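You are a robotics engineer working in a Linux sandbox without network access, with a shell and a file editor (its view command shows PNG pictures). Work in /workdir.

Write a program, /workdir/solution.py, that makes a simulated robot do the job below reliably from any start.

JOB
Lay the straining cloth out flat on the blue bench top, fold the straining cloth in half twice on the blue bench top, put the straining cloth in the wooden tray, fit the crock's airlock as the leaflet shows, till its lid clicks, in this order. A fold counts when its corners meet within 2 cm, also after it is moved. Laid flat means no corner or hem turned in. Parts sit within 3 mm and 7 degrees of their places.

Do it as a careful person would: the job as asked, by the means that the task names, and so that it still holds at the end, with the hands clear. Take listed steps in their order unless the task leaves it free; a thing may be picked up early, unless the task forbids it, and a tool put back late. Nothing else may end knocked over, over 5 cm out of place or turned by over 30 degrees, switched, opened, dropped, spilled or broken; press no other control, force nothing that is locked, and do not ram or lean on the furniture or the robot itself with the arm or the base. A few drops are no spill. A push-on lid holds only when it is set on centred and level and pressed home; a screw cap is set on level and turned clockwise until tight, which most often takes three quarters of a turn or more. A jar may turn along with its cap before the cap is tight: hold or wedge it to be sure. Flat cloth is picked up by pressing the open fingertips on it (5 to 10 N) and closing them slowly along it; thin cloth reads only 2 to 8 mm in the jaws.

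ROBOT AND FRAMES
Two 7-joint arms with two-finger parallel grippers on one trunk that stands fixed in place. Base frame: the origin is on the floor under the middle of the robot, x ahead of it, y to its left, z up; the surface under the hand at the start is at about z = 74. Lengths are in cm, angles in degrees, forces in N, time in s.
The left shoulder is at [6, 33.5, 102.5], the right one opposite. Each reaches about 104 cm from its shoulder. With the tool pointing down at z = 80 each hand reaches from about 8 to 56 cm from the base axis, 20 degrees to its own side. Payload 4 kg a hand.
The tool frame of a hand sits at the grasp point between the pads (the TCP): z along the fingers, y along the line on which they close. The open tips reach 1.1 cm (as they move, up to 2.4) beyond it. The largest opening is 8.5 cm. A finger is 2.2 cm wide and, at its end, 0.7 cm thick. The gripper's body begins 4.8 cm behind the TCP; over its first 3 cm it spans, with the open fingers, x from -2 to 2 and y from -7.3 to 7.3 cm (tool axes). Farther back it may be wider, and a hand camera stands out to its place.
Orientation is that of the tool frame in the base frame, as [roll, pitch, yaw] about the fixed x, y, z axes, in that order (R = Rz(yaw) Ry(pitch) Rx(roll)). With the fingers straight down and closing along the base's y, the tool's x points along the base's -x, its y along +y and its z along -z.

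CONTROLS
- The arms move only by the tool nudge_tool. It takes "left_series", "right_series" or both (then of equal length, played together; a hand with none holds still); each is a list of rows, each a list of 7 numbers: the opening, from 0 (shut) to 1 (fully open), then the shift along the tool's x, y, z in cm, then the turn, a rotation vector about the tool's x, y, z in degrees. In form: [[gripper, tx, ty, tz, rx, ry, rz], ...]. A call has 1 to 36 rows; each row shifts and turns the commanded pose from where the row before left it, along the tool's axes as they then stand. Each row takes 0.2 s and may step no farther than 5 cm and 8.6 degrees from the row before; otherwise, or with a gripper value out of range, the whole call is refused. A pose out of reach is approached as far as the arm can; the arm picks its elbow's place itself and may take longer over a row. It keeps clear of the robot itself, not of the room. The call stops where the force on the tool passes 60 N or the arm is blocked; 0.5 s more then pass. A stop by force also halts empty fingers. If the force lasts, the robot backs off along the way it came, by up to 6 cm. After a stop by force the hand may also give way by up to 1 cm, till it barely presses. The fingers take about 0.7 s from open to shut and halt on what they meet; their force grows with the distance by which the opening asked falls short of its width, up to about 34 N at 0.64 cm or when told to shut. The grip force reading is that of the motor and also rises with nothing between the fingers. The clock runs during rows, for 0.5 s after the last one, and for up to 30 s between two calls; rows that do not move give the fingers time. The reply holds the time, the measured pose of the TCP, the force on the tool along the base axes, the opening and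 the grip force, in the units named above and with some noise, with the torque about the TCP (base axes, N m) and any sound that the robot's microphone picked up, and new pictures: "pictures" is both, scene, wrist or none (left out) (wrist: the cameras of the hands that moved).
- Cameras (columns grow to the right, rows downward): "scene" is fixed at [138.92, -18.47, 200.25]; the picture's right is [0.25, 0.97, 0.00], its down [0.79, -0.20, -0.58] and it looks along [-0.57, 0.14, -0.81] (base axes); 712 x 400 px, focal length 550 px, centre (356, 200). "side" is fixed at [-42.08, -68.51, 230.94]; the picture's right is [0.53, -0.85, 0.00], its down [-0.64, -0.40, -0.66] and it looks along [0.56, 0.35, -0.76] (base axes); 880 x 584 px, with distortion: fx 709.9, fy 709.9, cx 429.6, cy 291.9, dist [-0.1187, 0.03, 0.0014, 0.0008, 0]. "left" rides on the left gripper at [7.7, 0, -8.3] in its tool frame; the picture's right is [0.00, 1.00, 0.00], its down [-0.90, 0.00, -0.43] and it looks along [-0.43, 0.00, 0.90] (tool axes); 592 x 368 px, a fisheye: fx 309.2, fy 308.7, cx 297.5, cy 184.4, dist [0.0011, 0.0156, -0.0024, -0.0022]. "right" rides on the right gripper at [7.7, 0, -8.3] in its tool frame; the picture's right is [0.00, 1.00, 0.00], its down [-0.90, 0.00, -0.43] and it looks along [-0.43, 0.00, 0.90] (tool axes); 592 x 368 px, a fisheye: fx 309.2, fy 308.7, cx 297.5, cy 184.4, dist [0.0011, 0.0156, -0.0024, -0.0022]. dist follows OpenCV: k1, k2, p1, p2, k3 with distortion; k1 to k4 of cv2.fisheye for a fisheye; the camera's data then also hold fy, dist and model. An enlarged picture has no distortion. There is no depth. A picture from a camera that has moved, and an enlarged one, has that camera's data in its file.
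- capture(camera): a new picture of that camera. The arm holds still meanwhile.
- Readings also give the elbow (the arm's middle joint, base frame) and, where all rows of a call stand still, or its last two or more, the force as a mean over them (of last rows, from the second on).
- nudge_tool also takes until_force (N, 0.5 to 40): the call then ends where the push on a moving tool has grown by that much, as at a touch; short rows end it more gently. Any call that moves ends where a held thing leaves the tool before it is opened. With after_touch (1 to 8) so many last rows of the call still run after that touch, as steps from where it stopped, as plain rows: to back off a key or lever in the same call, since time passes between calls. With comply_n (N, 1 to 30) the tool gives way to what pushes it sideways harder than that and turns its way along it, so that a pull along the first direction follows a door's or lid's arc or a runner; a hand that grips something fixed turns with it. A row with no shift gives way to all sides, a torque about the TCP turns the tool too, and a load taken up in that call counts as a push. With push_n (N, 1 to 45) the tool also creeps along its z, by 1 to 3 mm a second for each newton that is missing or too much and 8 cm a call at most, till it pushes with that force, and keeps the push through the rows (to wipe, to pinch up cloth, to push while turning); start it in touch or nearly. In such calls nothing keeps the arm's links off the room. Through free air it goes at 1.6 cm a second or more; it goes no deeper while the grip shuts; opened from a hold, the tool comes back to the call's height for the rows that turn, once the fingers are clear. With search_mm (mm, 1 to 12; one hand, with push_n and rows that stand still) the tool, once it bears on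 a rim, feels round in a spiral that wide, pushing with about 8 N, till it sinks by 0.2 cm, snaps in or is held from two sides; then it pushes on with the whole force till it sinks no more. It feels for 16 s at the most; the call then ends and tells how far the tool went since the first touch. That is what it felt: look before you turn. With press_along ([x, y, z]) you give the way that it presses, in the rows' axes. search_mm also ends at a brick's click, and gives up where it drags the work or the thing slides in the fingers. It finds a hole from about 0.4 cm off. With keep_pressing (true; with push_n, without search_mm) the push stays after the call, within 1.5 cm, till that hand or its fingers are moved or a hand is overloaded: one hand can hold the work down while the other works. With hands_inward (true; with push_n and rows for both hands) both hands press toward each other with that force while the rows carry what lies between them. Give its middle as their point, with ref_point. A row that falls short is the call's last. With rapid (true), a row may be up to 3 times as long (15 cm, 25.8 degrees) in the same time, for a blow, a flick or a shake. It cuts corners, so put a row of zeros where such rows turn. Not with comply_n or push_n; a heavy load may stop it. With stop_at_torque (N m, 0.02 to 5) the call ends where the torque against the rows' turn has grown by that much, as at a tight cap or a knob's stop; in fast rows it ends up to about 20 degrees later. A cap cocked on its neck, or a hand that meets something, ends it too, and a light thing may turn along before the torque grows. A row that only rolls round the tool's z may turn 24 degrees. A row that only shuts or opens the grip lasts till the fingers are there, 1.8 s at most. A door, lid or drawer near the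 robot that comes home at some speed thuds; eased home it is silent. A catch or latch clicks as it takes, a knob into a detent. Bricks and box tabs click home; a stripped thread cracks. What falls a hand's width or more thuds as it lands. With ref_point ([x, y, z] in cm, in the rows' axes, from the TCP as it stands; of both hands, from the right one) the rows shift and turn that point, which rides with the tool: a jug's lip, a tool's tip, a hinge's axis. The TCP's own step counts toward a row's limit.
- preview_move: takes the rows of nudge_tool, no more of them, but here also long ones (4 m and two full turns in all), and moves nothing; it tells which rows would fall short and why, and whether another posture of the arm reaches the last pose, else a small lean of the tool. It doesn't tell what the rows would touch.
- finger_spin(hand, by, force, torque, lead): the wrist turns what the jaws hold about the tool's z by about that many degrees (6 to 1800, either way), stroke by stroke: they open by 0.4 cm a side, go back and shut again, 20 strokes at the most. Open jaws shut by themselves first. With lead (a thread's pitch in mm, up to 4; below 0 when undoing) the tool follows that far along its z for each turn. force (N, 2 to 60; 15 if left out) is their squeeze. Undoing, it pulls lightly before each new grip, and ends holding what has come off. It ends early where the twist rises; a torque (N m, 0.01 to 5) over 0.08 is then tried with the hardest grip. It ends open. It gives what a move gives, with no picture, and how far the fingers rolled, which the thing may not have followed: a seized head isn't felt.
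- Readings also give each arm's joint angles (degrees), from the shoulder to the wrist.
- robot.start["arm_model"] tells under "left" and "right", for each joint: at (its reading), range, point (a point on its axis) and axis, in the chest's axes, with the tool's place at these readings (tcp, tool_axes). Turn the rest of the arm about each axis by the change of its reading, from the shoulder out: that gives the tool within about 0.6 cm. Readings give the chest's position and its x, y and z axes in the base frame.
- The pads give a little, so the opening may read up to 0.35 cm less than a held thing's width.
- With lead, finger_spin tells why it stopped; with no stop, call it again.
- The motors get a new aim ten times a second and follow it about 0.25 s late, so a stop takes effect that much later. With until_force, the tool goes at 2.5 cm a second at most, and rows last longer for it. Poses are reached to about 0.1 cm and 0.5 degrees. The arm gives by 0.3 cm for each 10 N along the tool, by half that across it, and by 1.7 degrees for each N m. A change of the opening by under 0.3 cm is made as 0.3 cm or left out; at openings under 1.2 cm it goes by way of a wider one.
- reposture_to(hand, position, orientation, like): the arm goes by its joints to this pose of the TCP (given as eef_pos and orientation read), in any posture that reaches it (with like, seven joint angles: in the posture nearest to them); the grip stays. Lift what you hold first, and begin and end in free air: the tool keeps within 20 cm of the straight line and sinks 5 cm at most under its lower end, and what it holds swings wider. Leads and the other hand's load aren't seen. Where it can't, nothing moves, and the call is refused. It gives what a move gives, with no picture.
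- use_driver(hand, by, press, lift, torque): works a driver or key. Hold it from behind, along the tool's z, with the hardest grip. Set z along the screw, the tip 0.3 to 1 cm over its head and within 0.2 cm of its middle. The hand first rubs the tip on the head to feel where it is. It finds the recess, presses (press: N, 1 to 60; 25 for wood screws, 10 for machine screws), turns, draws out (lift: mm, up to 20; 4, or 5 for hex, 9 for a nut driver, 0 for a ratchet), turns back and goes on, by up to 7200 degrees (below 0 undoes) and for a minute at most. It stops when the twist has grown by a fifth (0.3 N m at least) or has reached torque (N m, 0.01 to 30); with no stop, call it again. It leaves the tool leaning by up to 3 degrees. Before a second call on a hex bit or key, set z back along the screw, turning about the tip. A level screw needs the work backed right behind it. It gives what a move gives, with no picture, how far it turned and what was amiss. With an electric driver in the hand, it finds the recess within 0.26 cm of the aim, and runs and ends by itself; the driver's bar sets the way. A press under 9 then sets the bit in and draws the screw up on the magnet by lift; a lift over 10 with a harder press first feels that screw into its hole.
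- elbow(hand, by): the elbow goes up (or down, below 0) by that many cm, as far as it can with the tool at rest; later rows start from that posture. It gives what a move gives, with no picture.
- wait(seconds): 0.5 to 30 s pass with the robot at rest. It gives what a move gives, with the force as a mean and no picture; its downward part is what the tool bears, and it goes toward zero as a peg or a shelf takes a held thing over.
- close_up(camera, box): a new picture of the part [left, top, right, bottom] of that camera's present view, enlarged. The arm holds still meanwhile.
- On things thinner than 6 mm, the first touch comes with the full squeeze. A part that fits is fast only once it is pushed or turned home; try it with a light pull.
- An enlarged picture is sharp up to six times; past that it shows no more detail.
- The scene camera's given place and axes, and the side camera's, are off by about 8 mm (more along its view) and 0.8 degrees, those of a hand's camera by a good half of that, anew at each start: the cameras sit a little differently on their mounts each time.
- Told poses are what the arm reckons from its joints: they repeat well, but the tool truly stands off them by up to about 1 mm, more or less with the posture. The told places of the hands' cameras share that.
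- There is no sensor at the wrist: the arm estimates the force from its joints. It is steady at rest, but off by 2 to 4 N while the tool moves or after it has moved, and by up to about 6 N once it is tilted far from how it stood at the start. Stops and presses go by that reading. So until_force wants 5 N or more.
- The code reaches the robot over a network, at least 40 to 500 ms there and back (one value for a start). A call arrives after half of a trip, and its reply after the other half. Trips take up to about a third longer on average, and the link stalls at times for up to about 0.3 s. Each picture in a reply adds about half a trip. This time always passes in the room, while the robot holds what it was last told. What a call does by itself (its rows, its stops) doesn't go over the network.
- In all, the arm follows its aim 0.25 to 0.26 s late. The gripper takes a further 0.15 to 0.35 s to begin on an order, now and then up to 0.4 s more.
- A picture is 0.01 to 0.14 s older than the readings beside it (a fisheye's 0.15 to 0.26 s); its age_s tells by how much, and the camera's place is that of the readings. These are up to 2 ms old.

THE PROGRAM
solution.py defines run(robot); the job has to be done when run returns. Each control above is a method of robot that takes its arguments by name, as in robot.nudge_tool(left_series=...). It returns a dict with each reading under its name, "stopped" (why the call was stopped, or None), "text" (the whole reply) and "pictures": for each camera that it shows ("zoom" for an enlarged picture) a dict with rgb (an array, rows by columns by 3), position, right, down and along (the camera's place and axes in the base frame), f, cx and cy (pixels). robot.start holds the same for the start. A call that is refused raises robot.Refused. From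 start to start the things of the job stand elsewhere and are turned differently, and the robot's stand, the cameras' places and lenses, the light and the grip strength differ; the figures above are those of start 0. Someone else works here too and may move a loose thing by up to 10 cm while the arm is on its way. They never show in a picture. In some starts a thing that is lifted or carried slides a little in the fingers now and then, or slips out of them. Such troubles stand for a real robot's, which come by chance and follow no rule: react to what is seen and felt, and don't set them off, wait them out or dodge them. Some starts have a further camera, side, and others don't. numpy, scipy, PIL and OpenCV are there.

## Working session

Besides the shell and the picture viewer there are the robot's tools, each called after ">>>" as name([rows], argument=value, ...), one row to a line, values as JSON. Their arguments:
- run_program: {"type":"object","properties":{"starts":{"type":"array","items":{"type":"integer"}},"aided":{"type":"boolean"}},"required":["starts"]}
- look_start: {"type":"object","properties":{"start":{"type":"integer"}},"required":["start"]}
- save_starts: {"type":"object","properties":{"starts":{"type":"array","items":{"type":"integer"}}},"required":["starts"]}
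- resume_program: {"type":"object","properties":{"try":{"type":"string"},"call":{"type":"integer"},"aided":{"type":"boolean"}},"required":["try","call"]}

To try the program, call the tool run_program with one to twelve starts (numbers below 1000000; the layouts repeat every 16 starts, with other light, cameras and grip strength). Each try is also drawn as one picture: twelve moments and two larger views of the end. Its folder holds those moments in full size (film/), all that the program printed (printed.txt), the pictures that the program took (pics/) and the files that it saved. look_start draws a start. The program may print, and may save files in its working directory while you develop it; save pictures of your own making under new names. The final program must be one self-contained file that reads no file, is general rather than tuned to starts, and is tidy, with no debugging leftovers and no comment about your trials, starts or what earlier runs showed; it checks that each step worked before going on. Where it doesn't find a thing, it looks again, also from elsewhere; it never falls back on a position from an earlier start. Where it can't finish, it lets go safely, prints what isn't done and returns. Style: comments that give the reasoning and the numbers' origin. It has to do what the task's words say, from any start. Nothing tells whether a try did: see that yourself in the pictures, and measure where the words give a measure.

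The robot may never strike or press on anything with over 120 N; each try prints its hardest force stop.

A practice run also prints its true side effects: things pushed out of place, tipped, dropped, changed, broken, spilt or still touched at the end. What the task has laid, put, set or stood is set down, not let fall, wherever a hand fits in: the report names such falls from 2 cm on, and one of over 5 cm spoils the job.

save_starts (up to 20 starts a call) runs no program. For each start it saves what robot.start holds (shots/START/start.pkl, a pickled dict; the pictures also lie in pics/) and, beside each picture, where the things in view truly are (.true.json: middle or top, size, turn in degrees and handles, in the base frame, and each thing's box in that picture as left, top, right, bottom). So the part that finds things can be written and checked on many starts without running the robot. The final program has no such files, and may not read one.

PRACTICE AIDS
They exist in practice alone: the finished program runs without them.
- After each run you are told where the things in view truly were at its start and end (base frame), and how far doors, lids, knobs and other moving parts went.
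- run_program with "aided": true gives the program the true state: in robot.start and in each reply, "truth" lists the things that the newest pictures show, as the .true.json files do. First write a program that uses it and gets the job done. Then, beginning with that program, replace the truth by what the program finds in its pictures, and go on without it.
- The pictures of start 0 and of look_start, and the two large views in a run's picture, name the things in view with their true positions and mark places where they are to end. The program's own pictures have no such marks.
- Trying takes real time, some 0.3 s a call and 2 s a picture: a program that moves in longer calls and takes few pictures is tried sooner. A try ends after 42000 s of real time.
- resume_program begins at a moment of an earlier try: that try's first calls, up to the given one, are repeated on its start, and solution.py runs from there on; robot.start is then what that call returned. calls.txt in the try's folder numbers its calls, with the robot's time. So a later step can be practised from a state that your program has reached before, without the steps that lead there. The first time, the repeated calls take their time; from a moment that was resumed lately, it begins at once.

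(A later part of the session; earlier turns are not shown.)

```bash
cd /workdir; cat src/h_cloth.py
```

```text
# -------------------------------------------------------------------------------------- handling the cloth

# A pinch from above crumples what it takes, so it serves only to open the heap. For the rest the cloth is slid
# over the bench's edge and taken by its faces, the fingers pointing along that edge.
PINCH = 5.0                             # opening that gathers enough cloth to hold
BEFORE_EDGE = FINGER_HALF + 0.3         # from the bench's edge to the middle of the fingers
LOW_DIP = 22                            # of the fingers, beside the bench
HIGH_DIPS = 50, 58, 66                  # with the hand's body over it; the steeper, the more the corners curl
TOE = 7                                 # keeps the hand's body clear of the bench's edge
LAYER = 0.2                             # the cloth's thickness
MISS = 2.0                              # from the task
AJAR = 1.5                              # opening for pressing: shut fingertips would nip the top layer
SINK, OUT = 0.7, 0.2
PULL = 2.5                              # takes out the ridge that shutting on an edge throws up
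ROLLED = -162                           # the held edge turned over, as far as the last joint allows

Pinch = namedtuple('Pinch', 'cost xy azimuth way inward')

# A grip by the faces:
#   overhang  of the cloth over the bench's edge
#   bite      how far the fingertips reach in from the cloth's side
#   slack     how much each hand then gives in, since shutting draws the cloth taut
#   opening   of the fingers as they come in, and
#   height    over the bench at which they meet
#   lead      rows by which the left hand shuts first: squashing a bend, the right one drags a loose top layer
#   release   height at which the slack just lets the edge sag onto what is below; any lower, it buckles and creases
#             at the fingertips, and the corners stay curled
#   ahead     of the fingertips and
#   outside   them the corner then comes to lie: what was in the fingers, and what the sagging edge gives back
Grip = namedtuple('Grip', 'overhang bite slack opening height lead release ahead outside')
SINGLE = Grip(2.0, 2.5, 0.4, 6.5, 0.2, 0, 1.4, 1.1, 2.9)    # most of a finger's width; more droops and creases
DOUBLE = Grip(2.5, 2.8, 0.5, 6.5, 0.3, 4, 1.9, 1.2, 4.1)    # for a layer that lies back a little
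PACKET = Grip(2.7, 3.2, 0.5, 7.5, 0.5, 4, 3.0, 2.7, 5.0)    # deeper still, and wider, for the bend
BEND = 1.7                              # height of a fold's round bend


def face_approach(hand, xy, opening):
    """From above to beside the cloth. Tipping over far from the body leads the wrist round its limits."""
    x, y = xy
    s = SIDE[hand]
    return [dipped(hand, lambda dip: tip_at(tip, sideways(hand, dip, 0, toe), opening), dip) for tip, dip, toe in (
        ((58, y + 14 * s, 99), 48, 0), ((55, y + 4 * s, 96), 27, 0), ((max(46, x + 6), y + 4 * s, 93), LOW_DIP, 0),
        ((max(38, x + 2), y + 3.5 * s, TOP + 14), LOW_DIP, -2), ((x - 1.3, y + 3 * s, TOP + 8), LOW_DIP, -4),
        ((x - 1.3, y + 3 * s, TOP + 3), LOW_DIP, 2), ((x - 1, y + 3 * s, TOP - 0.4), LOW_DIP, TOE))]


def face_closing(hand, xy, grip):
    """In over the corner and shut. The hand gives way meanwhile, so the lower fingertip rises straight up."""
    R, dip = sideways(hand, LOW_DIP, 0, TOE), math.radians(LOW_DIP)
    gaps = [grip.opening * k for k in (1, 0.8, 0.62, 0.45, 0.28, 0.14, 0)]

    def place(gap):
        inward = gap / 2 * math.sin(dip) + (TIP - tip_length(gap)) * math.cos(dip)
        return np.r_[xy + inward * unit(R[:2, 2]), TOP + grip.height - 0.09 * gap]

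    # The fingers follow an order about a row later than the arm.
    shut, wait = [tip_at(place(was), R, gap) for was, gap in zip(gaps, gaps[1:] + [0])], [None] * grip.lead
    return [tip_at(place(gaps[0]), R, gaps[0], 4), *(shut + wait if hand == 'left' else wait + shut), Way(rows=2)]


def face_hold(hand, xy, height, dip, roll, toe=0):
    tip = np.r_[xy, TOP + height]
    return dipped(hand, lambda dip: above(xy, height, within_reach(hand, tip, sideways(hand, dip, roll, toe), AHEAD)),
                  dip)


def face_release(hand, way, gap=2.0):
    """Open, and draw the lower finger out from under the cloth."""
    return [Way(way.p + aside * SIDE[hand] * LEFT + up * UP, way.R, gap, rows)
            for aside, up, rows in ((0, 0, 5), (2.8, 0.7, 4), (3.4, 4, 1))]


def fold_ways(hand, start, end, last, dip):
    """Up a little inside the half circle, so the cloth is never taut, and the hand rolls over with the edge.

    Down at 45 degrees: limp cloth hangs straight, and on any steeper way it would be laid down with a pleat.
    """
    arch = [(-0.9, 0.24), (-0.7, 0.56), (-0.35, 0.82), (0, 0.93), (0.35, 0.74), (0.66, 0.44), (0.87, 0.2), (1, 0)]
    return [face_hold(hand, start + (end - start) * (1 + along) / 2, max(last, height * distance(start, end) / 2),
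                      np.interp(k, [0.4, 0.9], [LOW_DIP, dip]), max(ROLLED, -198 * k), TOE * (0.5 - 1.5 * k))
            for k, (along, height) in zip(np.arange(1, 9) / 8, arch)]


def pressing(hand, xy, height, R):
    return touching(xy, height, within_reach(hand, np.r_[xy, TOP + height], R), AJAR)


def draw_places(depth, last):
    """Drawing the cloth up over the bench's edge strokes it out. x from that edge and height of the grips, in two
    stages: hanging free and lowered in front of the bench, then drawn in until the tail lies 1 cm inside the edge.
    """
    return [(-3.2, 39), (-3.2, 14)], [(3, 4.5), (20, 4), (depth - 0.2, 4), (depth + 0.8, 2.5), (depth + 0.8, last)]


def pinch_choices(hand, cloth, target, closing, posts, turn=0.0):
    """Ways to pinch as near to target as both fingers land on cloth, if possible along closing; best first.

    turn is how far the cloth will be turned afterward.
    """
    spots, choices = target + grid(7, 0.35), []
    for azimuth in range(-90, 91, 15):
        wide, along = heading(azimuth), heading(azimuth + 90)
        feet = np.array([s * (PINCH / 2 + 0.6) * along + k * wide for s in (1, 0, -1) for k in (-0.7, 0.7)])
        off = distance(spots, target) + 20 * (1 - cloth.plan.at(cloth.mask, spots[:, None] + feet).min(1))
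        xy = spots[off.argmin()]
        for lean in (-15, 0, 15, 25, 35, 45):
            way = touching(xy, 0, downward(azimuth, lean), PINCH)
            cost = (off.min() + 2.5 * abs(wide @ closing) + 0.02 * abs(lean - 10) + 0.004 * abs(azimuth + turn)
                    + 3 * strain(hand, way) + np.interp(clearance(way, posts), [-5, 0.3, 1.5], [100, 2.4, 0]))
            choices.append(Pinch(cost, xy, azimuth, way, along * np.sign(along @ (cloth.centre - xy))))
    return sorted(choices, key=lambda choice: choice.cost)[:30]


def pinch_pair(cloth, targets, posts):
    """Cost and pinches of the best way to take hold at two targets, each a place and a direction of closing."""
    turn = wrap(90 - angle_of(targets[0][0] - targets[1][0]))
    lefts, rights = (pinch_choices(hand, cloth, *target, posts, turn) for hand, target in zip(HANDS, targets))
    best, right_arms = (np.inf, None), [arm_balls('right', right.way) for right in rights]
    for left in lefts:
        left_arm = arm_balls('left', left.way)
        for right, right_arm in zip(rights, right_arms):
            if left.cost + right.cost < best[0]:
                room = arms_apart(left_arm, right_arm)
                cost = left.cost + right.cost + 2 * max(0, 4 - room)
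                if room > 1.5 and cost < best[0]:
                    best = (cost, {'left': left, 'right': right})
    return best


class ClothWork:
    """Laying flat, folding and putting away, all done in one lane of the bench."""

    def __init__(self, site):
        self.site, self.arms, self.edge = site, site.arms, site.bench.edge
        self.lane = self.dip = None
        self.choose_lane(LENGTH, WIDTH)

    def choose_lane(self, depth, width):
        """y of the lane: as far left, for the left arm's reach, as leaves that hand room by the small things."""
        middle, posts = (self.site.bench.left + self.site.bench.right) / 2, posts_of(self.site.things)
        # The right half of the bench is free, and 6 cm more; that has to hold the cloth, or the tray once it is
        # folded. Farther right, the other hand would meet the tray at the far end of a cloth that lies lengthwise.
        lanes = middle - np.arange(13 if width > 25 else 7, 21 if depth == LENGTH else 24)
        reach = depth if depth > 25 else 1.5 * depth + 10                   # the packet goes on into the tray

        def room(lane, dip):
            start = np.array([self.edge - BEFORE_EDGE, lane + width / 2 - SINGLE.bite + 1])
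            draw = [face_hold('left', start + (reach + 2.2 - x, 0), SINGLE.release, dip, ROLLED, -TOE)
                    for x in (0, 3.5, 7, 12, 18, 24)]
            ways = face_approach('left', start, SINGLE.opening) + draw
            if depth > 25:
                ways += fold_ways('left', start - (PULL, 0), start + (depth - 1.2 - PULL, 0), SINGLE.release, dip)
            ways += [way for held in (draw[0], draw[1], ways[-1]) for way in face_release('left', held)]
            return min(1.3, min(clearance(way, posts) for way in ways))

        _, self.lane, self.dip = max((room(lane, dip) - 0.07 * dip, lane, dip) for lane in lanes for dip in HIGH_DIPS)

    def both(self, ways, hands=HANDS):
        return {hand: ways(hand) for hand in hands}

    def down(self, hands):
        return unit(np.mean([-self.arms.R[hand][2] for hand in hands], 0)).tolist()

    def holders(self):
        return [hand for hand in HANDS if self.arms.opening[hand] == 0 and self.arms.gap(hand) > 0.05]

    def check_hold(self):
        if len(self.holders()) < 2:
            raise Trouble('a hand does not hold the cloth')

    def width(self):
        return distance(self.arms.tip('left'), self.arms.tip('right'))

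    # ---- sliding

    def slide(self, spots, pivot, target, turn):
        """Press the cloth at two spots, and move it so that pivot goes to target."""
        arms = self.arms

        def pose(hand, k, height, dip, outward=0.0):
            spot = spots[hand] + outward * SIDE[hand] * unit(spots['left'] - spots['right'])
            xy = pivot + (target - pivot) * k + spun(spot - pivot, turn * k)
            return pressing(hand, xy, height, turned(UP, turn * (k - 0.5)) @ sideways(hand, dip))

        dip = max((80, 70, 60),
                  key=lambda dip: min(4, arms_apart(*(arm_balls(hand, pose(hand, 1, 0, dip)) for hand in HANDS))))
        arms.go(self.both(lambda hand: [arms.raised(hand, 95)] + [pose(hand, 0, z, dip) for z in (20, 3)]))
        # push_n would creep along the leaning fingers and push up a ridge between them. So the hands are sent
        # straight down, by as much as arms and pads give under 12 N: with much less, lower layers lag behind.
        arms.play(self.both(lambda hand: [pose(hand, 0, 0.6, dip), pose(hand, 0, -SINK, dip, OUT)._replace(rows=3)]), 1.1)
        steps = np.linspace(0, 1, int(abs(turn) / 5) + 2)[1:]
        stopped = arms.play(self.both(lambda hand: [pose(hand, k, -SINK, dip, OUT) for k in steps] + [Way()]), 1.5)
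        apart = unit(arms.p['left'] - arms.p['right'])      # only once the fingers are well over any bend
        arms.play(self.both(lambda hand: [arms.shifted(hand, 2 * UP), arms.shifted(hand, 5 * UP),
                                          arms.shifted(hand, 8 * UP + 2 * SIDE[hand] * apart)]))
        self.site.cloth_y += target[1] - pivot[1]
        peek('slid')  #DEV
        if stopped:
            raise Trouble('sliding the cloth was stopped')

    def quarter_turn(self, outline, see):
        """Turn the folded cloth to the left.

        Each hand presses near the side that goes ahead, so nothing buckles. On the small packet the hands would
        cross that way, but it is stiff enough to be pressed by its other diagonal.
        """
        middle, (depth, width) = outline.corners.mean(0), outline.size
        self.choose_lane(width, depth)
        spot = spun((5 - depth / 2, width / 2 - 5) if width > 25 else (5, 5), outline.angle)
        self.slide(self.both(lambda hand: middle + SIDE[hand] * spot), middle,
                   np.array([self.edge + 3 + width / 2, self.lane]), 90 - outline.angle)
        return see(outline.size[::-1])

    def slide_near_side(self, outline, x):
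        """Bring the near side to x, square and into the lane, each hand leading with the side that goes ahead."""
        left, right = outline.corners[:2]
        near, angle = (left + right) / 2, angle_of(left - right) - 90 if outline.size[1] > 23 else outline.angle
        spots = {}
        for hand, corner, gap in zip(HANDS, outline.corners, outline.gaps[::-1]):
            along = 6.5 if corner[0] > x - 0.9 else max(6.5, outline.size[0] - gap - 6.5)
            spots[hand] = corner + spun((along, -4.5 * SIDE[hand]), angle)
        self.slide(spots, near, np.array([x, np.clip(near[1], self.lane - 2, self.lane)]), -angle)

    def see(self, size):
        """The outline of the cloth, which has to be a rectangle of this size."""
        cloth = self.site.see_cloth()
        outline = cloth.outline([size])
        note(cloth, outline)  #DEV
        if outline.spill > 3 or outline.gaps[2:].max() > 3:
            raise Trouble('the cloth has lost its shape')
        outline.corners[:2, 1] = cloth.front(size[0]).corners[:2, 1]        # a ridge may have drawn them together
        return outline

    def see_front(self, size):
        cloth = self.site.see_cloth()
        note(cloth, cloth.front(size[0]))  #DEV
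        return cloth.front(size[0])

    def at_edge(self, outline, overhang, see):
        """Slide the cloth so that it overhangs. Returns the outline there.

        What overhangs droops out of sight, so the amount has to come from the slide, which is good to 3 mm, and
        that has to begin with the near side wholly on the bench.
        """
        self.choose_lane(*outline.size)
        for _ in range(6):
            x = outline.corners[:2, 0]
            on_bench = x.min() > self.edge + 0.3
            self.slide_near_side(outline, self.edge - overhang if on_bench else x.mean() + 4.5)
            outline = see(outline.size)
            over = self.edge - outline.corners[:2, 0]
            if on_bench and over.min() > -0.1 and over.max() < overhang + 1.3:
                return outline
        raise Trouble("the cloth would not slide to the bench's edge")

    def turn_back(self, outline, k):
        """A pinch can leave a corner creased over. One hand holds the cloth down and the other strokes it back."""
        arms, corner = self.arms, outline.corners[k]
        hand, other = HANDS if k in (0, 3) else HANDS[::-1]
        inward = unit(outline.corners[k - 1] - corner) + unit(outline.corners[k - 3] - corner)

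        def pose(hand, inside, height):
            return pressing(hand, corner + inside * inward, height, sideways(hand, 70))

        arms.go({each: [arms.raised(each, 95), pose(each, inside, 20), pose(each, inside, 3)]
< truncated lines 266-334 >
...2]
            return [Way(rows=4)] + [
                arms.shifted(hand, inward * (PINCH - gap) / 2 - fingers * (tip_length(gap) - tip_length(PINCH)), gap)
                for gap in np.linspace(PINCH, 0, 9)[1:]] + [Way(rows=2)]

        empty = list(pinches)
        arms.go(self.both(lambda hand: [arms.raised(hand, 98), high(hand), pose(hand, 10)], empty))
        for attempt in range(3):
            arms.play(self.both(lambda hand: [pose(hand, 2.5, attempt)], empty), 3)
            arms.play(self.both(lambda hand: [pose(hand, 0.45, attempt)], empty), 1.1)
            arms.play(self.both(stroke, empty), push_n=7 + attempt, press_along=self.down(empty))
            arms.play(self.both(lambda hand: [arms.shifted(hand, 0.25 * UP)], empty))
            arms.squeeze(empty)
            empty = [hand for hand in empty if arms.gap(hand) < 0.18]       # two layers read 0.24 or more
            if not empty:
                return
            arms.play(self.both(lambda hand: [Way(gap=3), arms.shifted(hand, 2 * UP, PINCH)], empty))
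        self.let_go(pinches)
        raise Trouble('the pinch took no cloth')

    def let_go(self, hands):
        """Open outward, so that the inner finger doesn't push the cloth, and rise."""
        arms = self.arms
        arms.play(self.both(lambda hand: [arms.shifted(hand, 1.7 * SIDE[hand] * LEFT + z * UP, 3.4, rows)
                                          for z, rows in ((0, 3), (0, 1), (2, 2), (6, 1))], hands))

    def carried(self, hand, x, height, width, azimuth=0.0):
        xy = np.array([self.edge + x, self.lane + SIDE[hand] * width / 2])
        R = sideways(hand, 80, -SIDE[hand] * azimuth)
        return above(xy, height, within_reach(hand, np.r_[xy, TOP + height], R))

    def lay_down(self):
        """Lift whatever is held clear, and lay it down along the lane. This also gives a heap a new shape.

        With the tray in the lane, one hand lays it down sideways, between the tray and the bench's edge.
        """
        arms, before_tray = self.arms, self.site.tray.centre[1] > self.lane - 15
        hands = self.holders()[:1 if before_tray else 2]
        idle = [hand for hand in HANDS if hand not in hands]
        if idle:
            arms.play(self.both(lambda hand: [Way(gap=3.4), arms.shifted(hand, 4 * SIDE[hand] * LEFT + 3 * UP)], idle))
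            arms.rest(idle)
        if hands:
            width = min(self.width(), 24) if len(hands) == 2 else 8
            x = min(14, np.mean([arms.tip(hand)[0] for hand in hands]) - self.edge)
            down = ([(10, 46, -16), (10, 24, -12), (10, 3, 24)] if before_tray
                    else [(14, 46, width), (22, 20, width), (32, 3, width)])
            for stage in ([(x, 46, width)], down):
                arms.play(self.both(lambda hand: [self.carried(hand, *place) for place in stage], hands), 3)
            self.let_go(hands)
            self.site.cloth_y = self.lane
            arms.rest()

    # ---- laying flat

    def pinch_pass(self, pinches):
        """Pinch with both hands, stretch the cloth between them and draw it over the edge."""
        arms = self.arms
        self.choose_lane(LENGTH, WIDTH)
        self.pinch(pinches)
        left, right = (pinches[hand].xy for hand in HANDS)
        width, x = np.clip(self.width(), 10, 24), (left[0] + right[0]) / 2 - self.edge
        turn = wrap(90 - angle_of(left - right))

        def pose(hand, x, height):
            untwisted = pinches[hand].azimuth + turn        # more than a quarter turn from there rolls the side in
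            return self.carried(hand, x, height, width, np.clip(0, untwisted - 90, untwisted + 90))

        arms.go(self.both(lambda hand: [arms.shifted(hand, 5 * UP), pose(hand, x / 2 + 5, 24), pose(hand, 10, 39)]),
                4, 0.8)
        self.check_hold()
        apart = LEFT * (33 - width) / 2
        arms.play(self.both(lambda hand: [arms.shifted(hand, SIDE[hand] * apart)]), 0.5, until_force=6)
        width = self.width() - 0.8
        arms.squeeze(HANDS)
        self.check_hold()
        peek('taut')  #DEV
        for stage, step in zip(draw_places(LENGTH, 0.4), (3.5, 2.5)):
            arms.go(self.both(lambda hand: [pose(hand, *place) for place in stage]), step, 1)
            self.check_hold()
        self.let_go(HANDS)
        self.site.cloth_y = self.lane

    def draw_by_faces(self, tips, lane, hang, draw):
        """Lift what is held by its faces, hang it in front of the bench and draw it in, as draw_places tells."""
        arms, half = self.arms, (tips['left'][1] - tips['right'][1]) / 2

        def pose(hand, x, height, dip, roll):
            y = np.interp(height, [22, 39], [lane, max(lane, -20)])         # high up, the right wrist needs that
            return face_hold(hand, np.array([self.edge + x, y + half * SIDE[hand]]), height, dip, roll, -TOE)

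        lift = [(0, 7, LOW_DIP, -20), (1, 14, 24, -45), (2, 22, 26, -70), (-1, 31, 28, -90)]
        arms.go_warily(self.both(lambda hand: [pose(hand, *place) for place in lift if place[1] <= hang[0][1]]), 2.5)
        self.check_hold()
        arms.go_warily(self.both(lambda hand: [pose(hand, *place, 30, -90) for place in hang]), 3.5)
        self.check_hold()
        peek('hung')  #DEV
        arms.go(self.both(lambda hand: [pose(hand, *place, self.dip, ROLLED) for place in draw]), 2.5, 1)
        self.check_hold()

    def face_pass(self, front):
        """Take the near corners by their faces and draw the cloth over the edge."""
        tips = self.take_corners(front, SINGLE._replace(slack=0.2), self.see_front)[1]
        self.draw_by_faces(tips, self.lane, *draw_places(front.size[0], SINGLE.release))
        self.let_go_of_faces()

    def reshuffle(self, cloth):
        """Lift the cloth by the point that sticks out most, which is likely to be a corner."""
        target = cloth.rim[distance(cloth.rim, cloth.centre).argmax()]
        best = self.both(lambda hand: pinch_choices(hand, cloth, target, unit(target - cloth.centre),
                                                    self.site.posts())[0])
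        hand = min(HANDS, key=lambda hand: best[hand].cost)
        self.arms.rest()
        self.pinch({hand: best[hand]})
        self.arms.play({hand: [self.arms.shifted(hand, 5 * UP)]})
        self.lay_down()

    def best_side(self, cloth, outline, tried):
        """The side that is most nearly all there, and pinches at its ends. The far one was held last: least likely."""
        posts, options = self.site.posts(), []
        if outline is None:                             # too crumpled to show its shape, but stripes mark the hems
            ends = cloth.hem_ends()
            if ends:
                options.append((*pinch_pair(cloth, [(end, across(run)) for end, run in ends], posts), 'hem'))
        else:
            for side, ends in {'near': [0, 1], 'right': [1, 2], 'left': [3, 0], 'far': [3, 2]}.items():
                cost, pinches = pinch_pair(cloth, [(outline.tips[k], unit(outline.corners[k] - cloth.centre))
                                                   for k in ends], posts)
                missing = distance(*outline.corners[ends]) - distance(*outline.tips[ends])
                cost = missing + 0.2 * outline.gaps[ends].sum() + cost / 3 + 3 * tried.count(side) + 4 * (side == 'far')
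                options.append((cost, pinches, side))
        print('SIDES', [(side, round(float(cost), 1)) for cost, _, side in options])  #DEV
        _, pinches, side = min(options, key=lambda option: option[0], default=(0, None, None))
        return side, pinches

    def lay_flat(self):
        """Returns the outline once all four corners show and every side has its length.

        A pass straightens the side that hangs down, but not one beside it that is turned in. Pinches keep turning
        sides in, so the faces are taken whenever the near side is straight, even if that holds such a flap fast:
        the next pass, by another side, then lets it hang.
        """
        best, moves, since = 0, [], 0                   # since counts the moves when the cloth last got more open
        for _ in range(20):
            cloth = self.site.see_cloth()
            outline = cloth.outline(WHOLE) if cloth.open >= 0.45 else None
            note(cloth, outline)  #DEV
            if cloth.open > best + 0.03:
                best, since = cloth.open, len(moves)
            # Clean corners read within 0.5 cm of the rectangle's, turned ones 1.2 or more. Between lie those
            # that keep a curl, and these have to do once stroking hasn't taken it out.
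            allowed = min(1.1, 0.8 + 0.1 * moves.count('stroke'))
            spread = outline and outline.spill < 2 and max(np.tile(outline.size[::-1], 2) - sides_of(outline)) < 1.3
            if spread and outline.gaps.max() <= allowed:
                return outline
            front = cloth.front(outline.size[0]) if cloth.open > 0.55 else None
            print('FRONT', front and (front.angle, front.size, front.gaps), moves)  #DEV
            repeats = 3 if front and front.size[1] > outline.size[1] - 2 else 1
            try:
                if len(moves) - since > 6 or not outline and moves[-3:] == ['hem'] * 3:
                    best = 0
                    moves.append('lift')
                    self.reshuffle(cloth)
                elif spread and outline.gaps.max() < 2.2 and moves[-1:] == ['faces']:
                    moves.append('stroke')
                    for k in np.flatnonzero(outline.gaps > allowed):
                        self.turn_back(outline, k)
                elif (front and front.gaps[:2].max() < 1.7 and front.size[1] > 23
                      and moves[-repeats:] != ['faces'] * repeats):
                    moves.append('faces')
                    self.face_pass(front)
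                else:
                    side, pinches = self.best_side(cloth, outline, moves[since:])
                    moves.append(side)
                    if pinches:
                        self.pinch_pass(pinches)
                    else:
                        self.reshuffle(cloth)
            except Trouble as trouble:
                print('Laying the cloth flat:', trouble)
                self.lay_down()
        raise Trouble('the cloth would not lie flat')

    # ---- folding and putting away

    def fold(self, outline, grip):
        """Fold the near side onto the far one. Returns the new outline."""
        arms, second = self.arms, grip is DOUBLE
        outline, tips = self.take_corners(outline, grip, self.see)
        tips = self.both(lambda hand: tips[hand] - (PULL, 0))
        far, forward = dict(zip(HANDS, outline.corners[:1:-1] - (PULL, 0))), heading(outline.angle)

        def ways(hand):
            corner, ahead, outside, last = far[hand], grip.ahead, grip.outside * SIDE[hand], grip.release
            if second and hand == 'right':              # the corners meet on the left; here a bend lands on a bend
                corner, ahead, outside = far['left'], ahead + 1, grip.outside + distance(*tips.values())
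                last = BEND + 1
            return fold_ways(hand, tips[hand], corner - ahead * forward - outside * across(forward), last, self.dip)

        arms.go(self.both(lambda hand: [face_hold(hand, tips[hand], 0.6, LOW_DIP, 0, TOE / 2)]), 0.7, 1)
        peek('pulled')  #DEV
        arms.go_warily(self.both(lambda hand: ways(hand)[:4]), 2.5)
        self.check_hold()
        arms.go(self.both(lambda hand: ways(hand)[4:5]), 2, 0.7); wrists('arch4')  #DEV
        arms.go(self.both(lambda hand: ways(hand)[4:6]), 2, 0.7)
        # The far corners have moved with the pull. From here each hand's camera sees its own.
        counting = ['left'] if second else HANDS
        for hand in counting:
            far[hand] = corner_near(self.site.eyes.whole(hand), far[hand], -forward, -SIDE[hand] * across(forward))
            print('FAR', hand, far[hand], 'was', outline.corners[3 - HANDS.index(hand)], _cloth())  #DEV
        arms.go(self.both(lambda hand: ways(hand)[6:]), 1.5, 0.4)
        self.check_hold()
        self.let_go_of_faces(bend=second)
        folded = self.see(outline.size * (0.5, 1))
        # Corners that miss each other by d make the whole wider by d, or deeper by half of it; the bend takes 1 cm.
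        # One that goes too far also shows as such.
        misses = sides_of(folded) * (1, 2, 1, 2) + (0, 1, 0, 1) - np.tile(outline.size[::-1], 2)
        if second:
            misses = [sides_of(folded)[2] - sides_of(outline)[2], misses[3]]
        beyond = [distance(corner, far[hand]) for hand, corner in zip(counting, folded.corners[:1:-1])]
        print('MISSES', np.array(misses), np.array(beyond))  #DEV
        if max(misses) > MISS or max(beyond) > MISS + 0.6:                  # the lower layer gets dragged on a little
            raise Trouble('the corners of the fold do not meet')
        return folded

    def fold_twice(self, outline):
        return self.fold(self.quarter_turn(self.fold(outline, SINGLE), self.see), DOUBLE)

    def put_in_tray(self, packet):
        """Turn the packet so that the left hand can hold its four corners together, and draw it in over the wall."""
        site, size = self.site, packet.size[::-1]
        behind = self.edge - PACKET.overhang + size[0] + 2.5 + TRAY_SIDE / 2
        tips = self.take_corners(self.quarter_turn(packet, self.see_front), PACKET, self.see_front,
                                 lambda: site.move_tray((behind, self.lane), 0))[1]
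        (x, y), wall = site.tray.centre - (self.edge, 0), TRAY_TOP - TOP
        end = x + size[0] / 2 - PACKET.ahead
        self.draw_by_faces(tips, y - 0.5, [(-3.2, 22), (-3.2, 13)],
                           [(3, wall + 2), (x - 7, wall + 2), (end - 3, PACKET.release), (end, PACKET.release)])
        self.let_go_of_faces(bend=True)
        corner = self.check_in_tray(size).corners[3]
        self.pat(corner - 1.6)

    def pat(self, xy):
        """The upper corners keep the slope that they had in the fingers. Pressing lays them down."""
        arms, R = self.arms, sideways('left', 80)
        arms.rest(['right'])
        arms.go({'left': [pressing('left', xy, height, R) for height in (20, 5)]})
        arms.play({'left': [pressing('left', xy, 1.5, R)]}, 1.1)
        arms.play({'left': [Way(rows=10)]}, push_n=8, press_along=self.down(['left']))
        peek('pinned')  #DEV
        arms.play({'left': [arms.shifted('left', 1.5 * UP), arms.shifted('left', 10 * UP)]})
        peek('patted')  #DEV

    def check_in_tray(self, size):
        cloth = self.site.see_cloth_in_tray()
        outline = cloth and cloth.outline([size])
        note(cloth, outline)  #DEV
        if not outline or outline.spill > 2.5 or outline.gaps.max() > 2.5:
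            if cloth:
                self.reshuffle(cloth)                   # this puts it back on the bench
            raise Trouble('the cloth does not lie folded in the tray')
        return outline
```

```bash
cd /workdir; cat src/j_run.py; cat mk.sh; cat dev/wrap.py; cat ed.py
```

```text
# -------------------------------------------------------------------------------------------------- the job

def put_cloth_away(site, to_do):
    """The tray stands where the cloth has to be spread, so it waits in the back corner and is then put back."""
    home, work = site.tray, ClothWork(site)
    corner = (site.bench.edge + 55, site.bench.right + 12.8)
    print('lane', work.lane, 'bench', site.bench, site.tray, site.things)  #DEV
    try:
        for _ in range(3):
            try:
                site.move_tray(corner, 0, site.heap.rim)
                to_do.update(CLOTH_STEPS)
                flat = work.lay_flat()
                to_do.discard(CLOTH_STEPS[0])
                packet = work.fold_twice(flat)
                to_do.discard(CLOTH_STEPS[1])
                work.put_in_tray(packet)
                to_do.discard(CLOTH_STEPS[2])
                return
            except Trouble as trouble:
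                print('Starting over with the cloth:', trouble)
                work.lay_down()
        raise Trouble('three goes at the cloth failed')
    finally:
        site.move_tray(home.centre, home.angle)


CLOTH_STEPS = ['lay the cloth flat', 'fold it twice', 'put it in the tray']
AIRLOCK_STEPS = {name: 'fit the ' + name for name in PARTS}


def run(robot):
    site, steps = Site(robot), CLOTH_STEPS + list(AIRLOCK_STEPS.values())
    to_do = set(steps)
    try:
        site.survey()
        put_cloth_away(site, to_do)
        site.arms.rest()
        airlock = Airlock(site)
        for name, step in AIRLOCK_STEPS.items():
            airlock.fit(name)
            to_do.discard(step)
        print('Done.')
    except (Trouble, robot.Refused) as trouble:
        print('Stopped: %s. Not done: %s.' % (trouble, ', '.join(step for step in steps if step in to_do)))
    site.arms.play({hand: [site.arms.raised(hand, 104), Arms.REST[hand]] for hand in HANDS})
#!/bin/bash
# mk.sh dev [extra.py] | final
cd /workdir
if [ "$1" = final ]; then cat src/*.py | grep -v '#DEV$' > solution.py; else cat src/*.py dev/wrap.py $2 > solution.py; fi
python3 -m py_compile solution.py && wc -l solution.py; awk 'length>120{print FILENAME": "FNR}' src/*.py


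# ================================================================= development wrapper
import pickle, traceback, sys as _sys, time as _time, builtins as _b
np.set_printoptions(precision=2, suppress=True, linewidth=220)
_LOG = open('log.txt', 'w'); _REC = []; _P = None
def print(*a, **k):
    _b.print(*a, file=_LOG, **k); _LOG.flush()
def _where():
    f = _sys._getframe(2); names = []
    while f and f.f_code.co_name != 'run':
        if f.f_code.co_name not in ('play', 'go', 'go_warily', 'aim', 'call', '<lambda>', '_run'): names.append(f.f_code.co_name)
        f = f.f_back
    return '<'.join(names[:3])
class Proxy:
    def __init__(s, robot):
        s.r, s.start, s.Refused, s.n, s.T, s.t = robot, robot.start, robot.Refused, 0, {}, 0
        s.truth(robot.start); s.last = robot.start
    def truth(s, r):
        s.now = {t['name'] + ('_top' if 'top' in t else ''): t for t in r.pop('truth', [])}; s.T.update(s.now)
    def __getattr__(s, name):
        def call(**k):
            s.n += 1; w = _where()
            if name == 'close_up' and 'see_cloth' in w and s.last['time'] > CLOTH_CAP: raise TimeoutError('cloth cap')
            if s.last['time'] > CAP: raise TimeoutError('cap')
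            try: r = getattr(s.r, name)(**k)
            except s.r.Refused as e:
                print('  #%d %s %s REFUSED %s' % (s.n, name, w, str(e)[:300])); raise
            if r.get('pictures'):
                s.truth(r); _REC.append(dict(n=s.n, where=w, pictures=r['pictures'], truth=s.now, pose={h: (s.last[h + '_eef_pos'], s.last[h + '_orientation'], s.last[h + '_finger_gap']) for h in HANDS}))
                pickle.dump(_REC[-1], open('rec%03d.pkl' % s.n, 'wb')); _REC.pop()
                print('  #%d %s %s' % (s.n, name, w))
            elif 'left_eef_pos' in r:
                if 'truth' in r: s.truth(r); print('     NOW', _cloth())
                s.last = r; hs = [h for h in HANDS if h + '_series' in k or k.get('hand') == h]
                extra = [l[:230] for l in r['text'].split('\n') if l and not l.startswith(('left_', 'right_', 'time', 'chest', 'left joints', 'right joints', 'stops so far'))]
                print('  #%d t%.1f %s' % (s.n, r['time'], w), *['%s p%s F%s g%.2f/%d J%s' % (h[0], np.round(r[h + '_eef_pos'], 1).tolist(), np.round(r[h + '_contact_force']).astype(int).tolist(), r[h + '_finger_gap'], r[h + '_gripper_force'], np.round(r[h + '_joint angles']).astype(int).tolist()) for h in hs], *extra, sep=' | ')
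            return r
        return call
def _cloth():
    t = _P.now.get('straining cloth')
    return 'TRUE %s top %s open %s' % (t['own_corners'], t['top_z'], t['lies_open']) if t else 'no truth'
def peek(tag):
    if not PEEK: return
    cam = 'side' if 'side' in _P.start['pictures'] else 'scene'
    t = _P.T.get('straining cloth'); d = _P.start['pictures'][cam]; box = None
    if t and tag in ('down', 'half', 'free', 'hung', 'pinned', 'faced', 'pulled'):
        c = np.mean([_P.last[h + '_eef_pos'] for h in HANDS], 0) + ((5, 0, -4) if tag in ('faced', 'hung', 'pulled') else (-7, 0, -2))
        r = distance(*[_P.last[h + '_eef_pos'] for h in HANDS]) / 2 + 11
        q = (c - d['position']) @ np.c_[d['right'], d['down'], d['along']]; u = np.array([d['cx'], d['cy']]) + d['f'] * q[:2] / q[2]; w = d['f'] * r / q[2]
        size = np.array(d['rgb'].shape[1::-1]); lo = np.clip(u - w, 0, size - 40); box = np.r_[lo, np.clip(u + w, lo + 40, size)].astype(int).tolist()
    if box: _P.close_up(camera=cam, box=box)
    else: _P.capture(camera=cam)
    print('PEEK', tag, _cloth())
def wrists(tag):
    if not PEEK or _sys._getframe(2).f_code.co_name == 'face_pass': return
    for h in HANDS: _P.capture(camera=h)
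    print('WRIST', tag, _cloth())
def note(cloth, outline):
    print('SEEN', cloth and 'open %.2f' % cloth.open, outline and 'angle %.1f size %s gaps %s sides %s spill %.1f corners %s' % (outline.angle, outline.size, outline.gaps.round(1), (sides_of(outline) - np.tile(outline.size[::-1], 2)).round(1), outline.spill, outline.corners.round(1).tolist()), '\n    ', _cloth())
    if cloth is not None and _P.n:
        P = cloth.plan; im = P.rgb.copy(); px = lambda p: tuple(((p - P.origin) * P.density).astype(int)[::-1].tolist())
        for p in cloth.rim[::4]: cv2.circle(im, px(p), 1, (0, 0, 0), -1)
        for k in range(4 if outline else 0): cv2.line(im, px(outline.corners[k]), px(outline.corners[k - 1]), (0, 255, 0), 1)
        cv2.imwrite('c%03d.jpg' % _P.n, im[::-1, ::-1, ::-1])
FORCE = False
def force_restart(work):
    global FORCE
    if not FORCE: return
    FORCE = False; cloth = work.site.see_cloth_in_tray(); print('FORCED', _cloth())
    work.reshuffle(cloth); peek('out')
    raise Trouble('forced')
def note_round(guess, circle, free):
    near = sorted((t for t in _P.now.values() if 'foot_top_z' in t), key=lambda t: distance(np.r_[t['centre'][:2], t['foot_top_z'][1]], guess))[:1]
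    print('ROUND guess', np.array(guess), 'got', circle.centre, 'axis', circle.axis, '%.2f' % circle.support, free and ('free', free.centre, round(float(free.support), 2)), [(t['name'], t['centre'], t['foot_top_z'], t['tilt']) for t in near])
_run, _cloth_job = run, put_cloth_away
def put_cloth_away(site, to_do):
    try:
        if DO_CLOTH: _cloth_job(site, to_do)
    except Exception:
        print('CLOTH FAILED', traceback.format_exc())
    print('CLOTH END', _P.last['time'], to_do, _P.T.get('straining cloth'))
def run(robot):
    global _P
    _P = Proxy(robot)
    try: _run(_P)
    except Exception: print('CRASH', traceback.format_exc())
    print('END', _P.last['time'])
PEEK = DO_CLOTH = True

CLOTH_CAP, CAP = 740, 920
def sub(f,a,b):
    f='/workdir/src/'+f if '/' not in f else f
    s=open(f).read(); assert s.count(a)==1,(f,a,s.count(a)); open(f,'w').write(s.replace(a,b))
def between(f,a,b,new):
    f='/workdir/src/'+f if '/' not in f else f
    s=open(f).read(); assert s.count(a)==1,(f,a,s.count(a)); i=s.index(a); j=s.index(b,i+1) if b else len(s); open(f,'w').write(s[:i]+new+s[j:])
```

```bash
cd /workdir; sed -n 262,338p src/h_cloth.py; cat src/b_arms.py
```

```text
        def pose(hand, inside, height):
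            return pressing(hand, corner + inside * inward, height, sideways(hand, 70))

        arms.go({each: [arms.raised(each, 95), pose(each, inside, 20), pose(each, inside, 3)]
                 for each, inside in ((hand, 3.3), (other, 15))})
        arms.play({other: [pose(other, 15, 0.7)]}, 1.1)
        arms.play({other: [Way(rows=8)]}, push_n=7, press_along=self.down([other]), keep_pressing=True)
        peek('pinned')  #DEV
        arms.play({hand: [pose(hand, 3.3, LAYER + 0.15), pose(hand, -0.5, LAYER), pose(hand, -1, 3)]}, 0.7)
        arms.play(self.both(lambda each: [arms.shifted(each, 1.5 * UP), arms.shifted(each, 7 * UP)]))

    # ---- taking hold and letting go

    def take_corners(self, outline, grip, see, meanwhile=None):
        """Take the near corners by their faces. Returns the outline at that time and where the fingertips belong."""
        arms = self.arms
        for _ in range(3):
            outline = self.at_edge(outline, grip.overhang, see)
            if meanwhile:
                meanwhile()
            tips = {hand: np.array([self.edge - BEFORE_EDGE, corner[1] - grip.bite * SIDE[hand]])
                    for hand, corner in zip(HANDS, outline.corners)}
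            approach = self.both(lambda hand: face_approach(hand, tips[hand], grip.opening))
            arms.go(self.both(lambda hand: [arms.raised(hand, 98), approach[hand][0]]), 4.8, 1.5)
            arms.lift_elbow('right', 25)
            arms.lift_elbow('left', 8)
            arms.go_warily(self.both(lambda hand: approach[hand][1:5]), 4.5)
            arms.go(self.both(lambda hand: approach[hand][5:]), 4.5, 0.35)
            wrists('beside')  #DEV
            stopped = arms.play(self.both(lambda hand: face_closing(hand, tips[hand], grip)), 1.5)
            if not stopped:
                arms.squeeze(HANDS)
            wrists('faced'); peek('faced')  #DEV
            if not stopped and len(self.holders()) == 2:
                ridge = max(0, sides_of(outline)[2] - sides_of(outline)[0])
                return outline, self.both(lambda hand: tips[hand] + (0, (ridge / 2 - grip.slack) * SIDE[hand]))
            print('The fingers missed a corner.')
            arms.play(self.both(lambda hand: [Way(gap=grip.opening)] + approach[hand][::-1]), 3)
            outline = see(outline.size)
        raise Trouble('the corners could not be taken')

    def let_go_of_faces(self, bend=False):
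        """Where the right hand holds a bend, that springs open and clings: it goes first, while the left holds on."""
        arms = self.arms
        held = self.both(lambda hand: Way(arms.p[hand], arms.R[hand]))
        peek('down')  #DEV
        if bend:
            arms.play({'right': face_release('right', held['right'], 2 * BEND)})
            peek('half')  #DEV
        arms.play(self.both(lambda hand: face_release(hand, held[hand]), ['left'] if bend else HANDS))
        peek('free')  #DEV
        self.site.cloth_y = (arms.tip('left')[1] + arms.tip('right')[1]) / 2

        def clear(hand):
            tip = arms.tip(hand) + 10 * UP + 2 * SIDE[hand] * LEFT
            return [eased(hand, tip_at(tip, within_reach(hand, tip, held[hand].R)))]

        arms.play(self.both(clear))
        arms.rest()

    def pinch(self, pinches):
        """Press with 7 N and shut slowly, the inner finger staying put, so that only the rim is drawn in."""
        arms = self.arms

        def pose(hand, height, attempt=0):
            return touching(pinches[hand].xy + 0.7 * attempt * pinches[hand].inward, height, pinches[hand].way.R, PINCH)

        def high(hand):
            xy = pinches[hand].xy
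            return above(xy, 22, within_reach(hand, np.r_[xy, TOP + 22], pinches[hand].way.R), PINCH)

        def stroke(hand):
            inward, fingers = np.r_[pinches[hand].inward, 0], arms.R[hand][:, 2]
            return [Way(rows=4)] + [
                arms.shifted(hand, inward * (PINCH - gap) / 2 - fingers * (tip_length(gap) - tip_length(PINCH)), gap)
                for gap in np.linspace(PINCH, 0, 9)[1:]] + [Way(rows=2)]

# -------------------------------------------------------------------------------------------------- motion

class Arms:
    """Turns waypoints in the base frame into the rows of nudge_tool, and keeps track of what was commanded."""

    # Above the crock and out of the other hand's way.
    REST = {hand: Way(np.array([49.0, 31 * SIDE[hand], 102]), downward(), OPEN) for hand in HANDS}

    def __init__(self, robot):
        self.robot, self.last = robot, robot.start
        self.opening = {hand: min(OPEN, self.gap(hand)) for hand in HANDS}
        self.p, self.R, self.turn = {}, {}, {}
        for hand in HANDS:
            self.aim_from(hand, *self.pose(hand)[:2], roll=self.joints(hand)[6])

    def pose(self, hand):
        R = Rot.from_euler('xyz', self.last[hand + '_orientation'], degrees=True).as_matrix()
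        return Way(np.array(self.last[hand + '_eef_pos'], float), R, self.gap(hand))

    def joints(self, hand):
        return np.array(self.last[hand + '_joint angles'], float)

    def gap(self, hand):
        return self.last[hand + '_finger_gap']

    def tip(self, hand):
        return self.p[hand] + TIP * self.R[hand][:, 2]

    def aim_from(self, hand, p, R, roll=None):
        """Take p and R as the commanded pose, with the roll that is nearest to the one so far."""
        turn = swing_and_roll(hand, R)
        roll = self.turn[hand][3] if roll is None else roll
        turn[3] = roll + wrap(turn[3] - roll)
        self.p[hand], self.R[hand], self.turn[hand] = p, R, turn

    def shifted(self, hand, by, gap=None, rows=1):
        return Way(self.p[hand] + by, None, gap, rows)

    def raised(self, hand, z):
        rise = z - self.p[hand][2]
        return Way(eased(hand, Way(self.p[hand] + rise * UP, self.R[hand])).p) if rise > 0 else None

    def rows_to(self, ways, step):
        """Rows that take each hand straight to its waypoint, all hands arriving together."""
        ends, count = {}, 1
        for hand, way in ways.items():
            p = self.p[hand] if way.p is None else way.p
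            turn = self.turn[hand] if way.R is None else swing_and_roll(hand, way.R)
            tenths = [from_swing_and_roll(hand, each) for each in np.linspace(self.turn[hand], turn, 11)]
            angle = 10 * max(map(angle_between, tenths, tenths[1:]))        # a row may turn 8.6 degrees
            count = max(count, way.rows, math.ceil(distance(p, self.p[hand]) / step), math.ceil(angle / 8.3))
            ends[hand] = (p, turn)
        rows = {hand: [] for hand in ways}
        for hand, (p, turn) in ends.items():
            if ways[hand].gap is not None:
                self.opening[hand] = float(np.clip(ways[hand].gap, 0, OPEN))
            for each in np.linspace(self.turn[hand], turn, count + 1)[1:]:
                R = from_swing_and_roll(hand, each)
                rotation = Rot.from_matrix(self.R[hand].T @ R).as_rotvec(degrees=True)
                row = np.r_[self.opening[hand] / OPEN, self.R[hand].T @ (p - self.p[hand]) / count, rotation]
                rows[hand].append(row.tolist())
                self.R[hand] = R
            self.p[hand], self.turn[hand] = p, turn
        return rows

    def play(self, plan, step=4.8, **options):
        """Play a list of waypoints for each hand. Returns why the move ended early, if it did."""
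        rows = {hand: [] for hand in plan}
        for ways in zip(*plan.values()):
            if any(ways):
                for hand, more in self.rows_to({hand: way or Way() for hand, way in zip(plan, ways)}, step).items():
                    rows[hand] += more
        count = len(next(iter(rows.values())))
        if not count:
            return None
        size = math.ceil(count / math.ceil(count / 36))
        for first in range(0, count, size):
            series = {hand + '_series': rows[hand][first:first + size] for hand in plan}
            self.last = self.robot.nudge_tool(**series, **options)
            stopped = self.last['stopped'] or ('out of reach' if 'out of reach' in self.last['text'] else None)
            if stopped:
                break
        if stopped or 'push_n' in options:
            for hand in plan:
                p, R = self.pose(hand)[:2]
                # Along the tool the arm gives 0.3 cm for 10 N, and the pads a little more.
                give = 0.04 * (R[:, 2] @ self.last[hand + '_contact_force']) if 'push_n' in options else 0.0
                steady = angle_between(R, self.R[hand]) < 3
                self.aim_from(hand, p - give * R[:, 2], self.R[hand] if steady else R,
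                              roll=None if steady else self.joints(hand)[6] - 40)
        return stopped

    def go(self, plan, step=4.8, within=0.6):
        """A move through free air, checked against the readings and corrected. Two degrees count as 1 cm."""
        stopped = self.play(plan, step)
        aims = {hand: Way(self.p[hand], self.R[hand]) for hand in plan}
        for attempt in range(4):
            if stopped:
                raise Trouble('a move was stopped: ' + stopped[:80])
            errors = {hand: max(distance(self.pose(hand).p, aim.p), (angle_between(self.pose(hand).R, aim.R) - 1) / 2)
                      for hand, aim in aims.items()}
            off = [hand for hand in plan if errors[hand] > within]
            if not off:
                return
            if attempt == 3 or attempt and max(errors.values()) > 3:
                break
            if attempt:                                 # the first time, the arm may just be late
                for hand in off:
                    self.aim_from(hand, *self.pose(hand)[:2])
            stopped = self.play({hand: [aims[hand]] for hand in off}, min(step, 3))
        for hand in off:
            self.aim_from(hand, *self.pose(hand)[:2])
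        if max(errors.values()) > 1.5:
            raise Trouble('the %s hand did not get where it should' % off[0])

    def lift_elbow(self, hand, beyond):
        """Elbows drift down and out, toward the wall, as the hands turn. The third joint tells how far."""
        if abs(self.joints(hand)[2]) > beyond:
            try:
                self.last = self.robot.elbow(hand=hand, by=30)
            except self.robot.Refused:
                pass

    def go_warily(self, plan, step=4.8):
        """Where the left arm reaches across, a sinking elbow flips its wrist, so it is lifted at every waypoint."""
        for ways in zip(*plan.values()):
            self.go({hand: [way._replace(rows=5)] for hand, way in zip(plan, ways)}, step, 1.5)
            self.lift_elbow('left', 20)

    def flipped(self, hand):
        """Whether shoulder or wrist have gone over into a posture with less room."""
        q = self.joints(hand)
        return q[1] < 0 or q[5] < 0 or abs(q[2]) > 70

    def rest(self, hands=HANDS):
        """Up and back to the resting place, with the elbow up and the wrist bent down."""
        def way_home(hand):                             # a flipped arm would swing its elbow out on the way
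            return [self.raised(hand, 98), None if self.flipped(hand) else self.REST[hand]]

        if self.play({hand: way_home(hand) for hand in hands}):
            for hand in hands:
                self.play({hand: way_home(hand)})
        for hand in hands:
            rest = self.REST[hand]
            if self.flipped(hand) or distance(self.pose(hand).p, rest.p) > 3:
                orientation = Rot.from_matrix(rest.R).as_euler('xyz', degrees=True).tolist()
                self.last = self.robot.reposture_to(hand=hand, position=rest.p.tolist(), orientation=orientation,
                                                    like=[0, 20, 0, 85, 0, 75, 0])
                self.aim_from(hand, *self.pose(hand)[:2], roll=0)
            self.lift_elbow(hand, 35)

    def squeeze(self, hands):
        """On thin cloth the fingers often halt with a weak grip; easing them and shutting again gives the full one."""
        for _ in range(3):
            weak = [hand for hand in hands if self.last[hand + '_gripper_force'] < 18]
            if weak:
                self.play({hand: [Way(gap=max(0.33, self.gap(hand) + 0.08), rows=3), Way(gap=0, rows=3)]
                           for hand in weak})
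```

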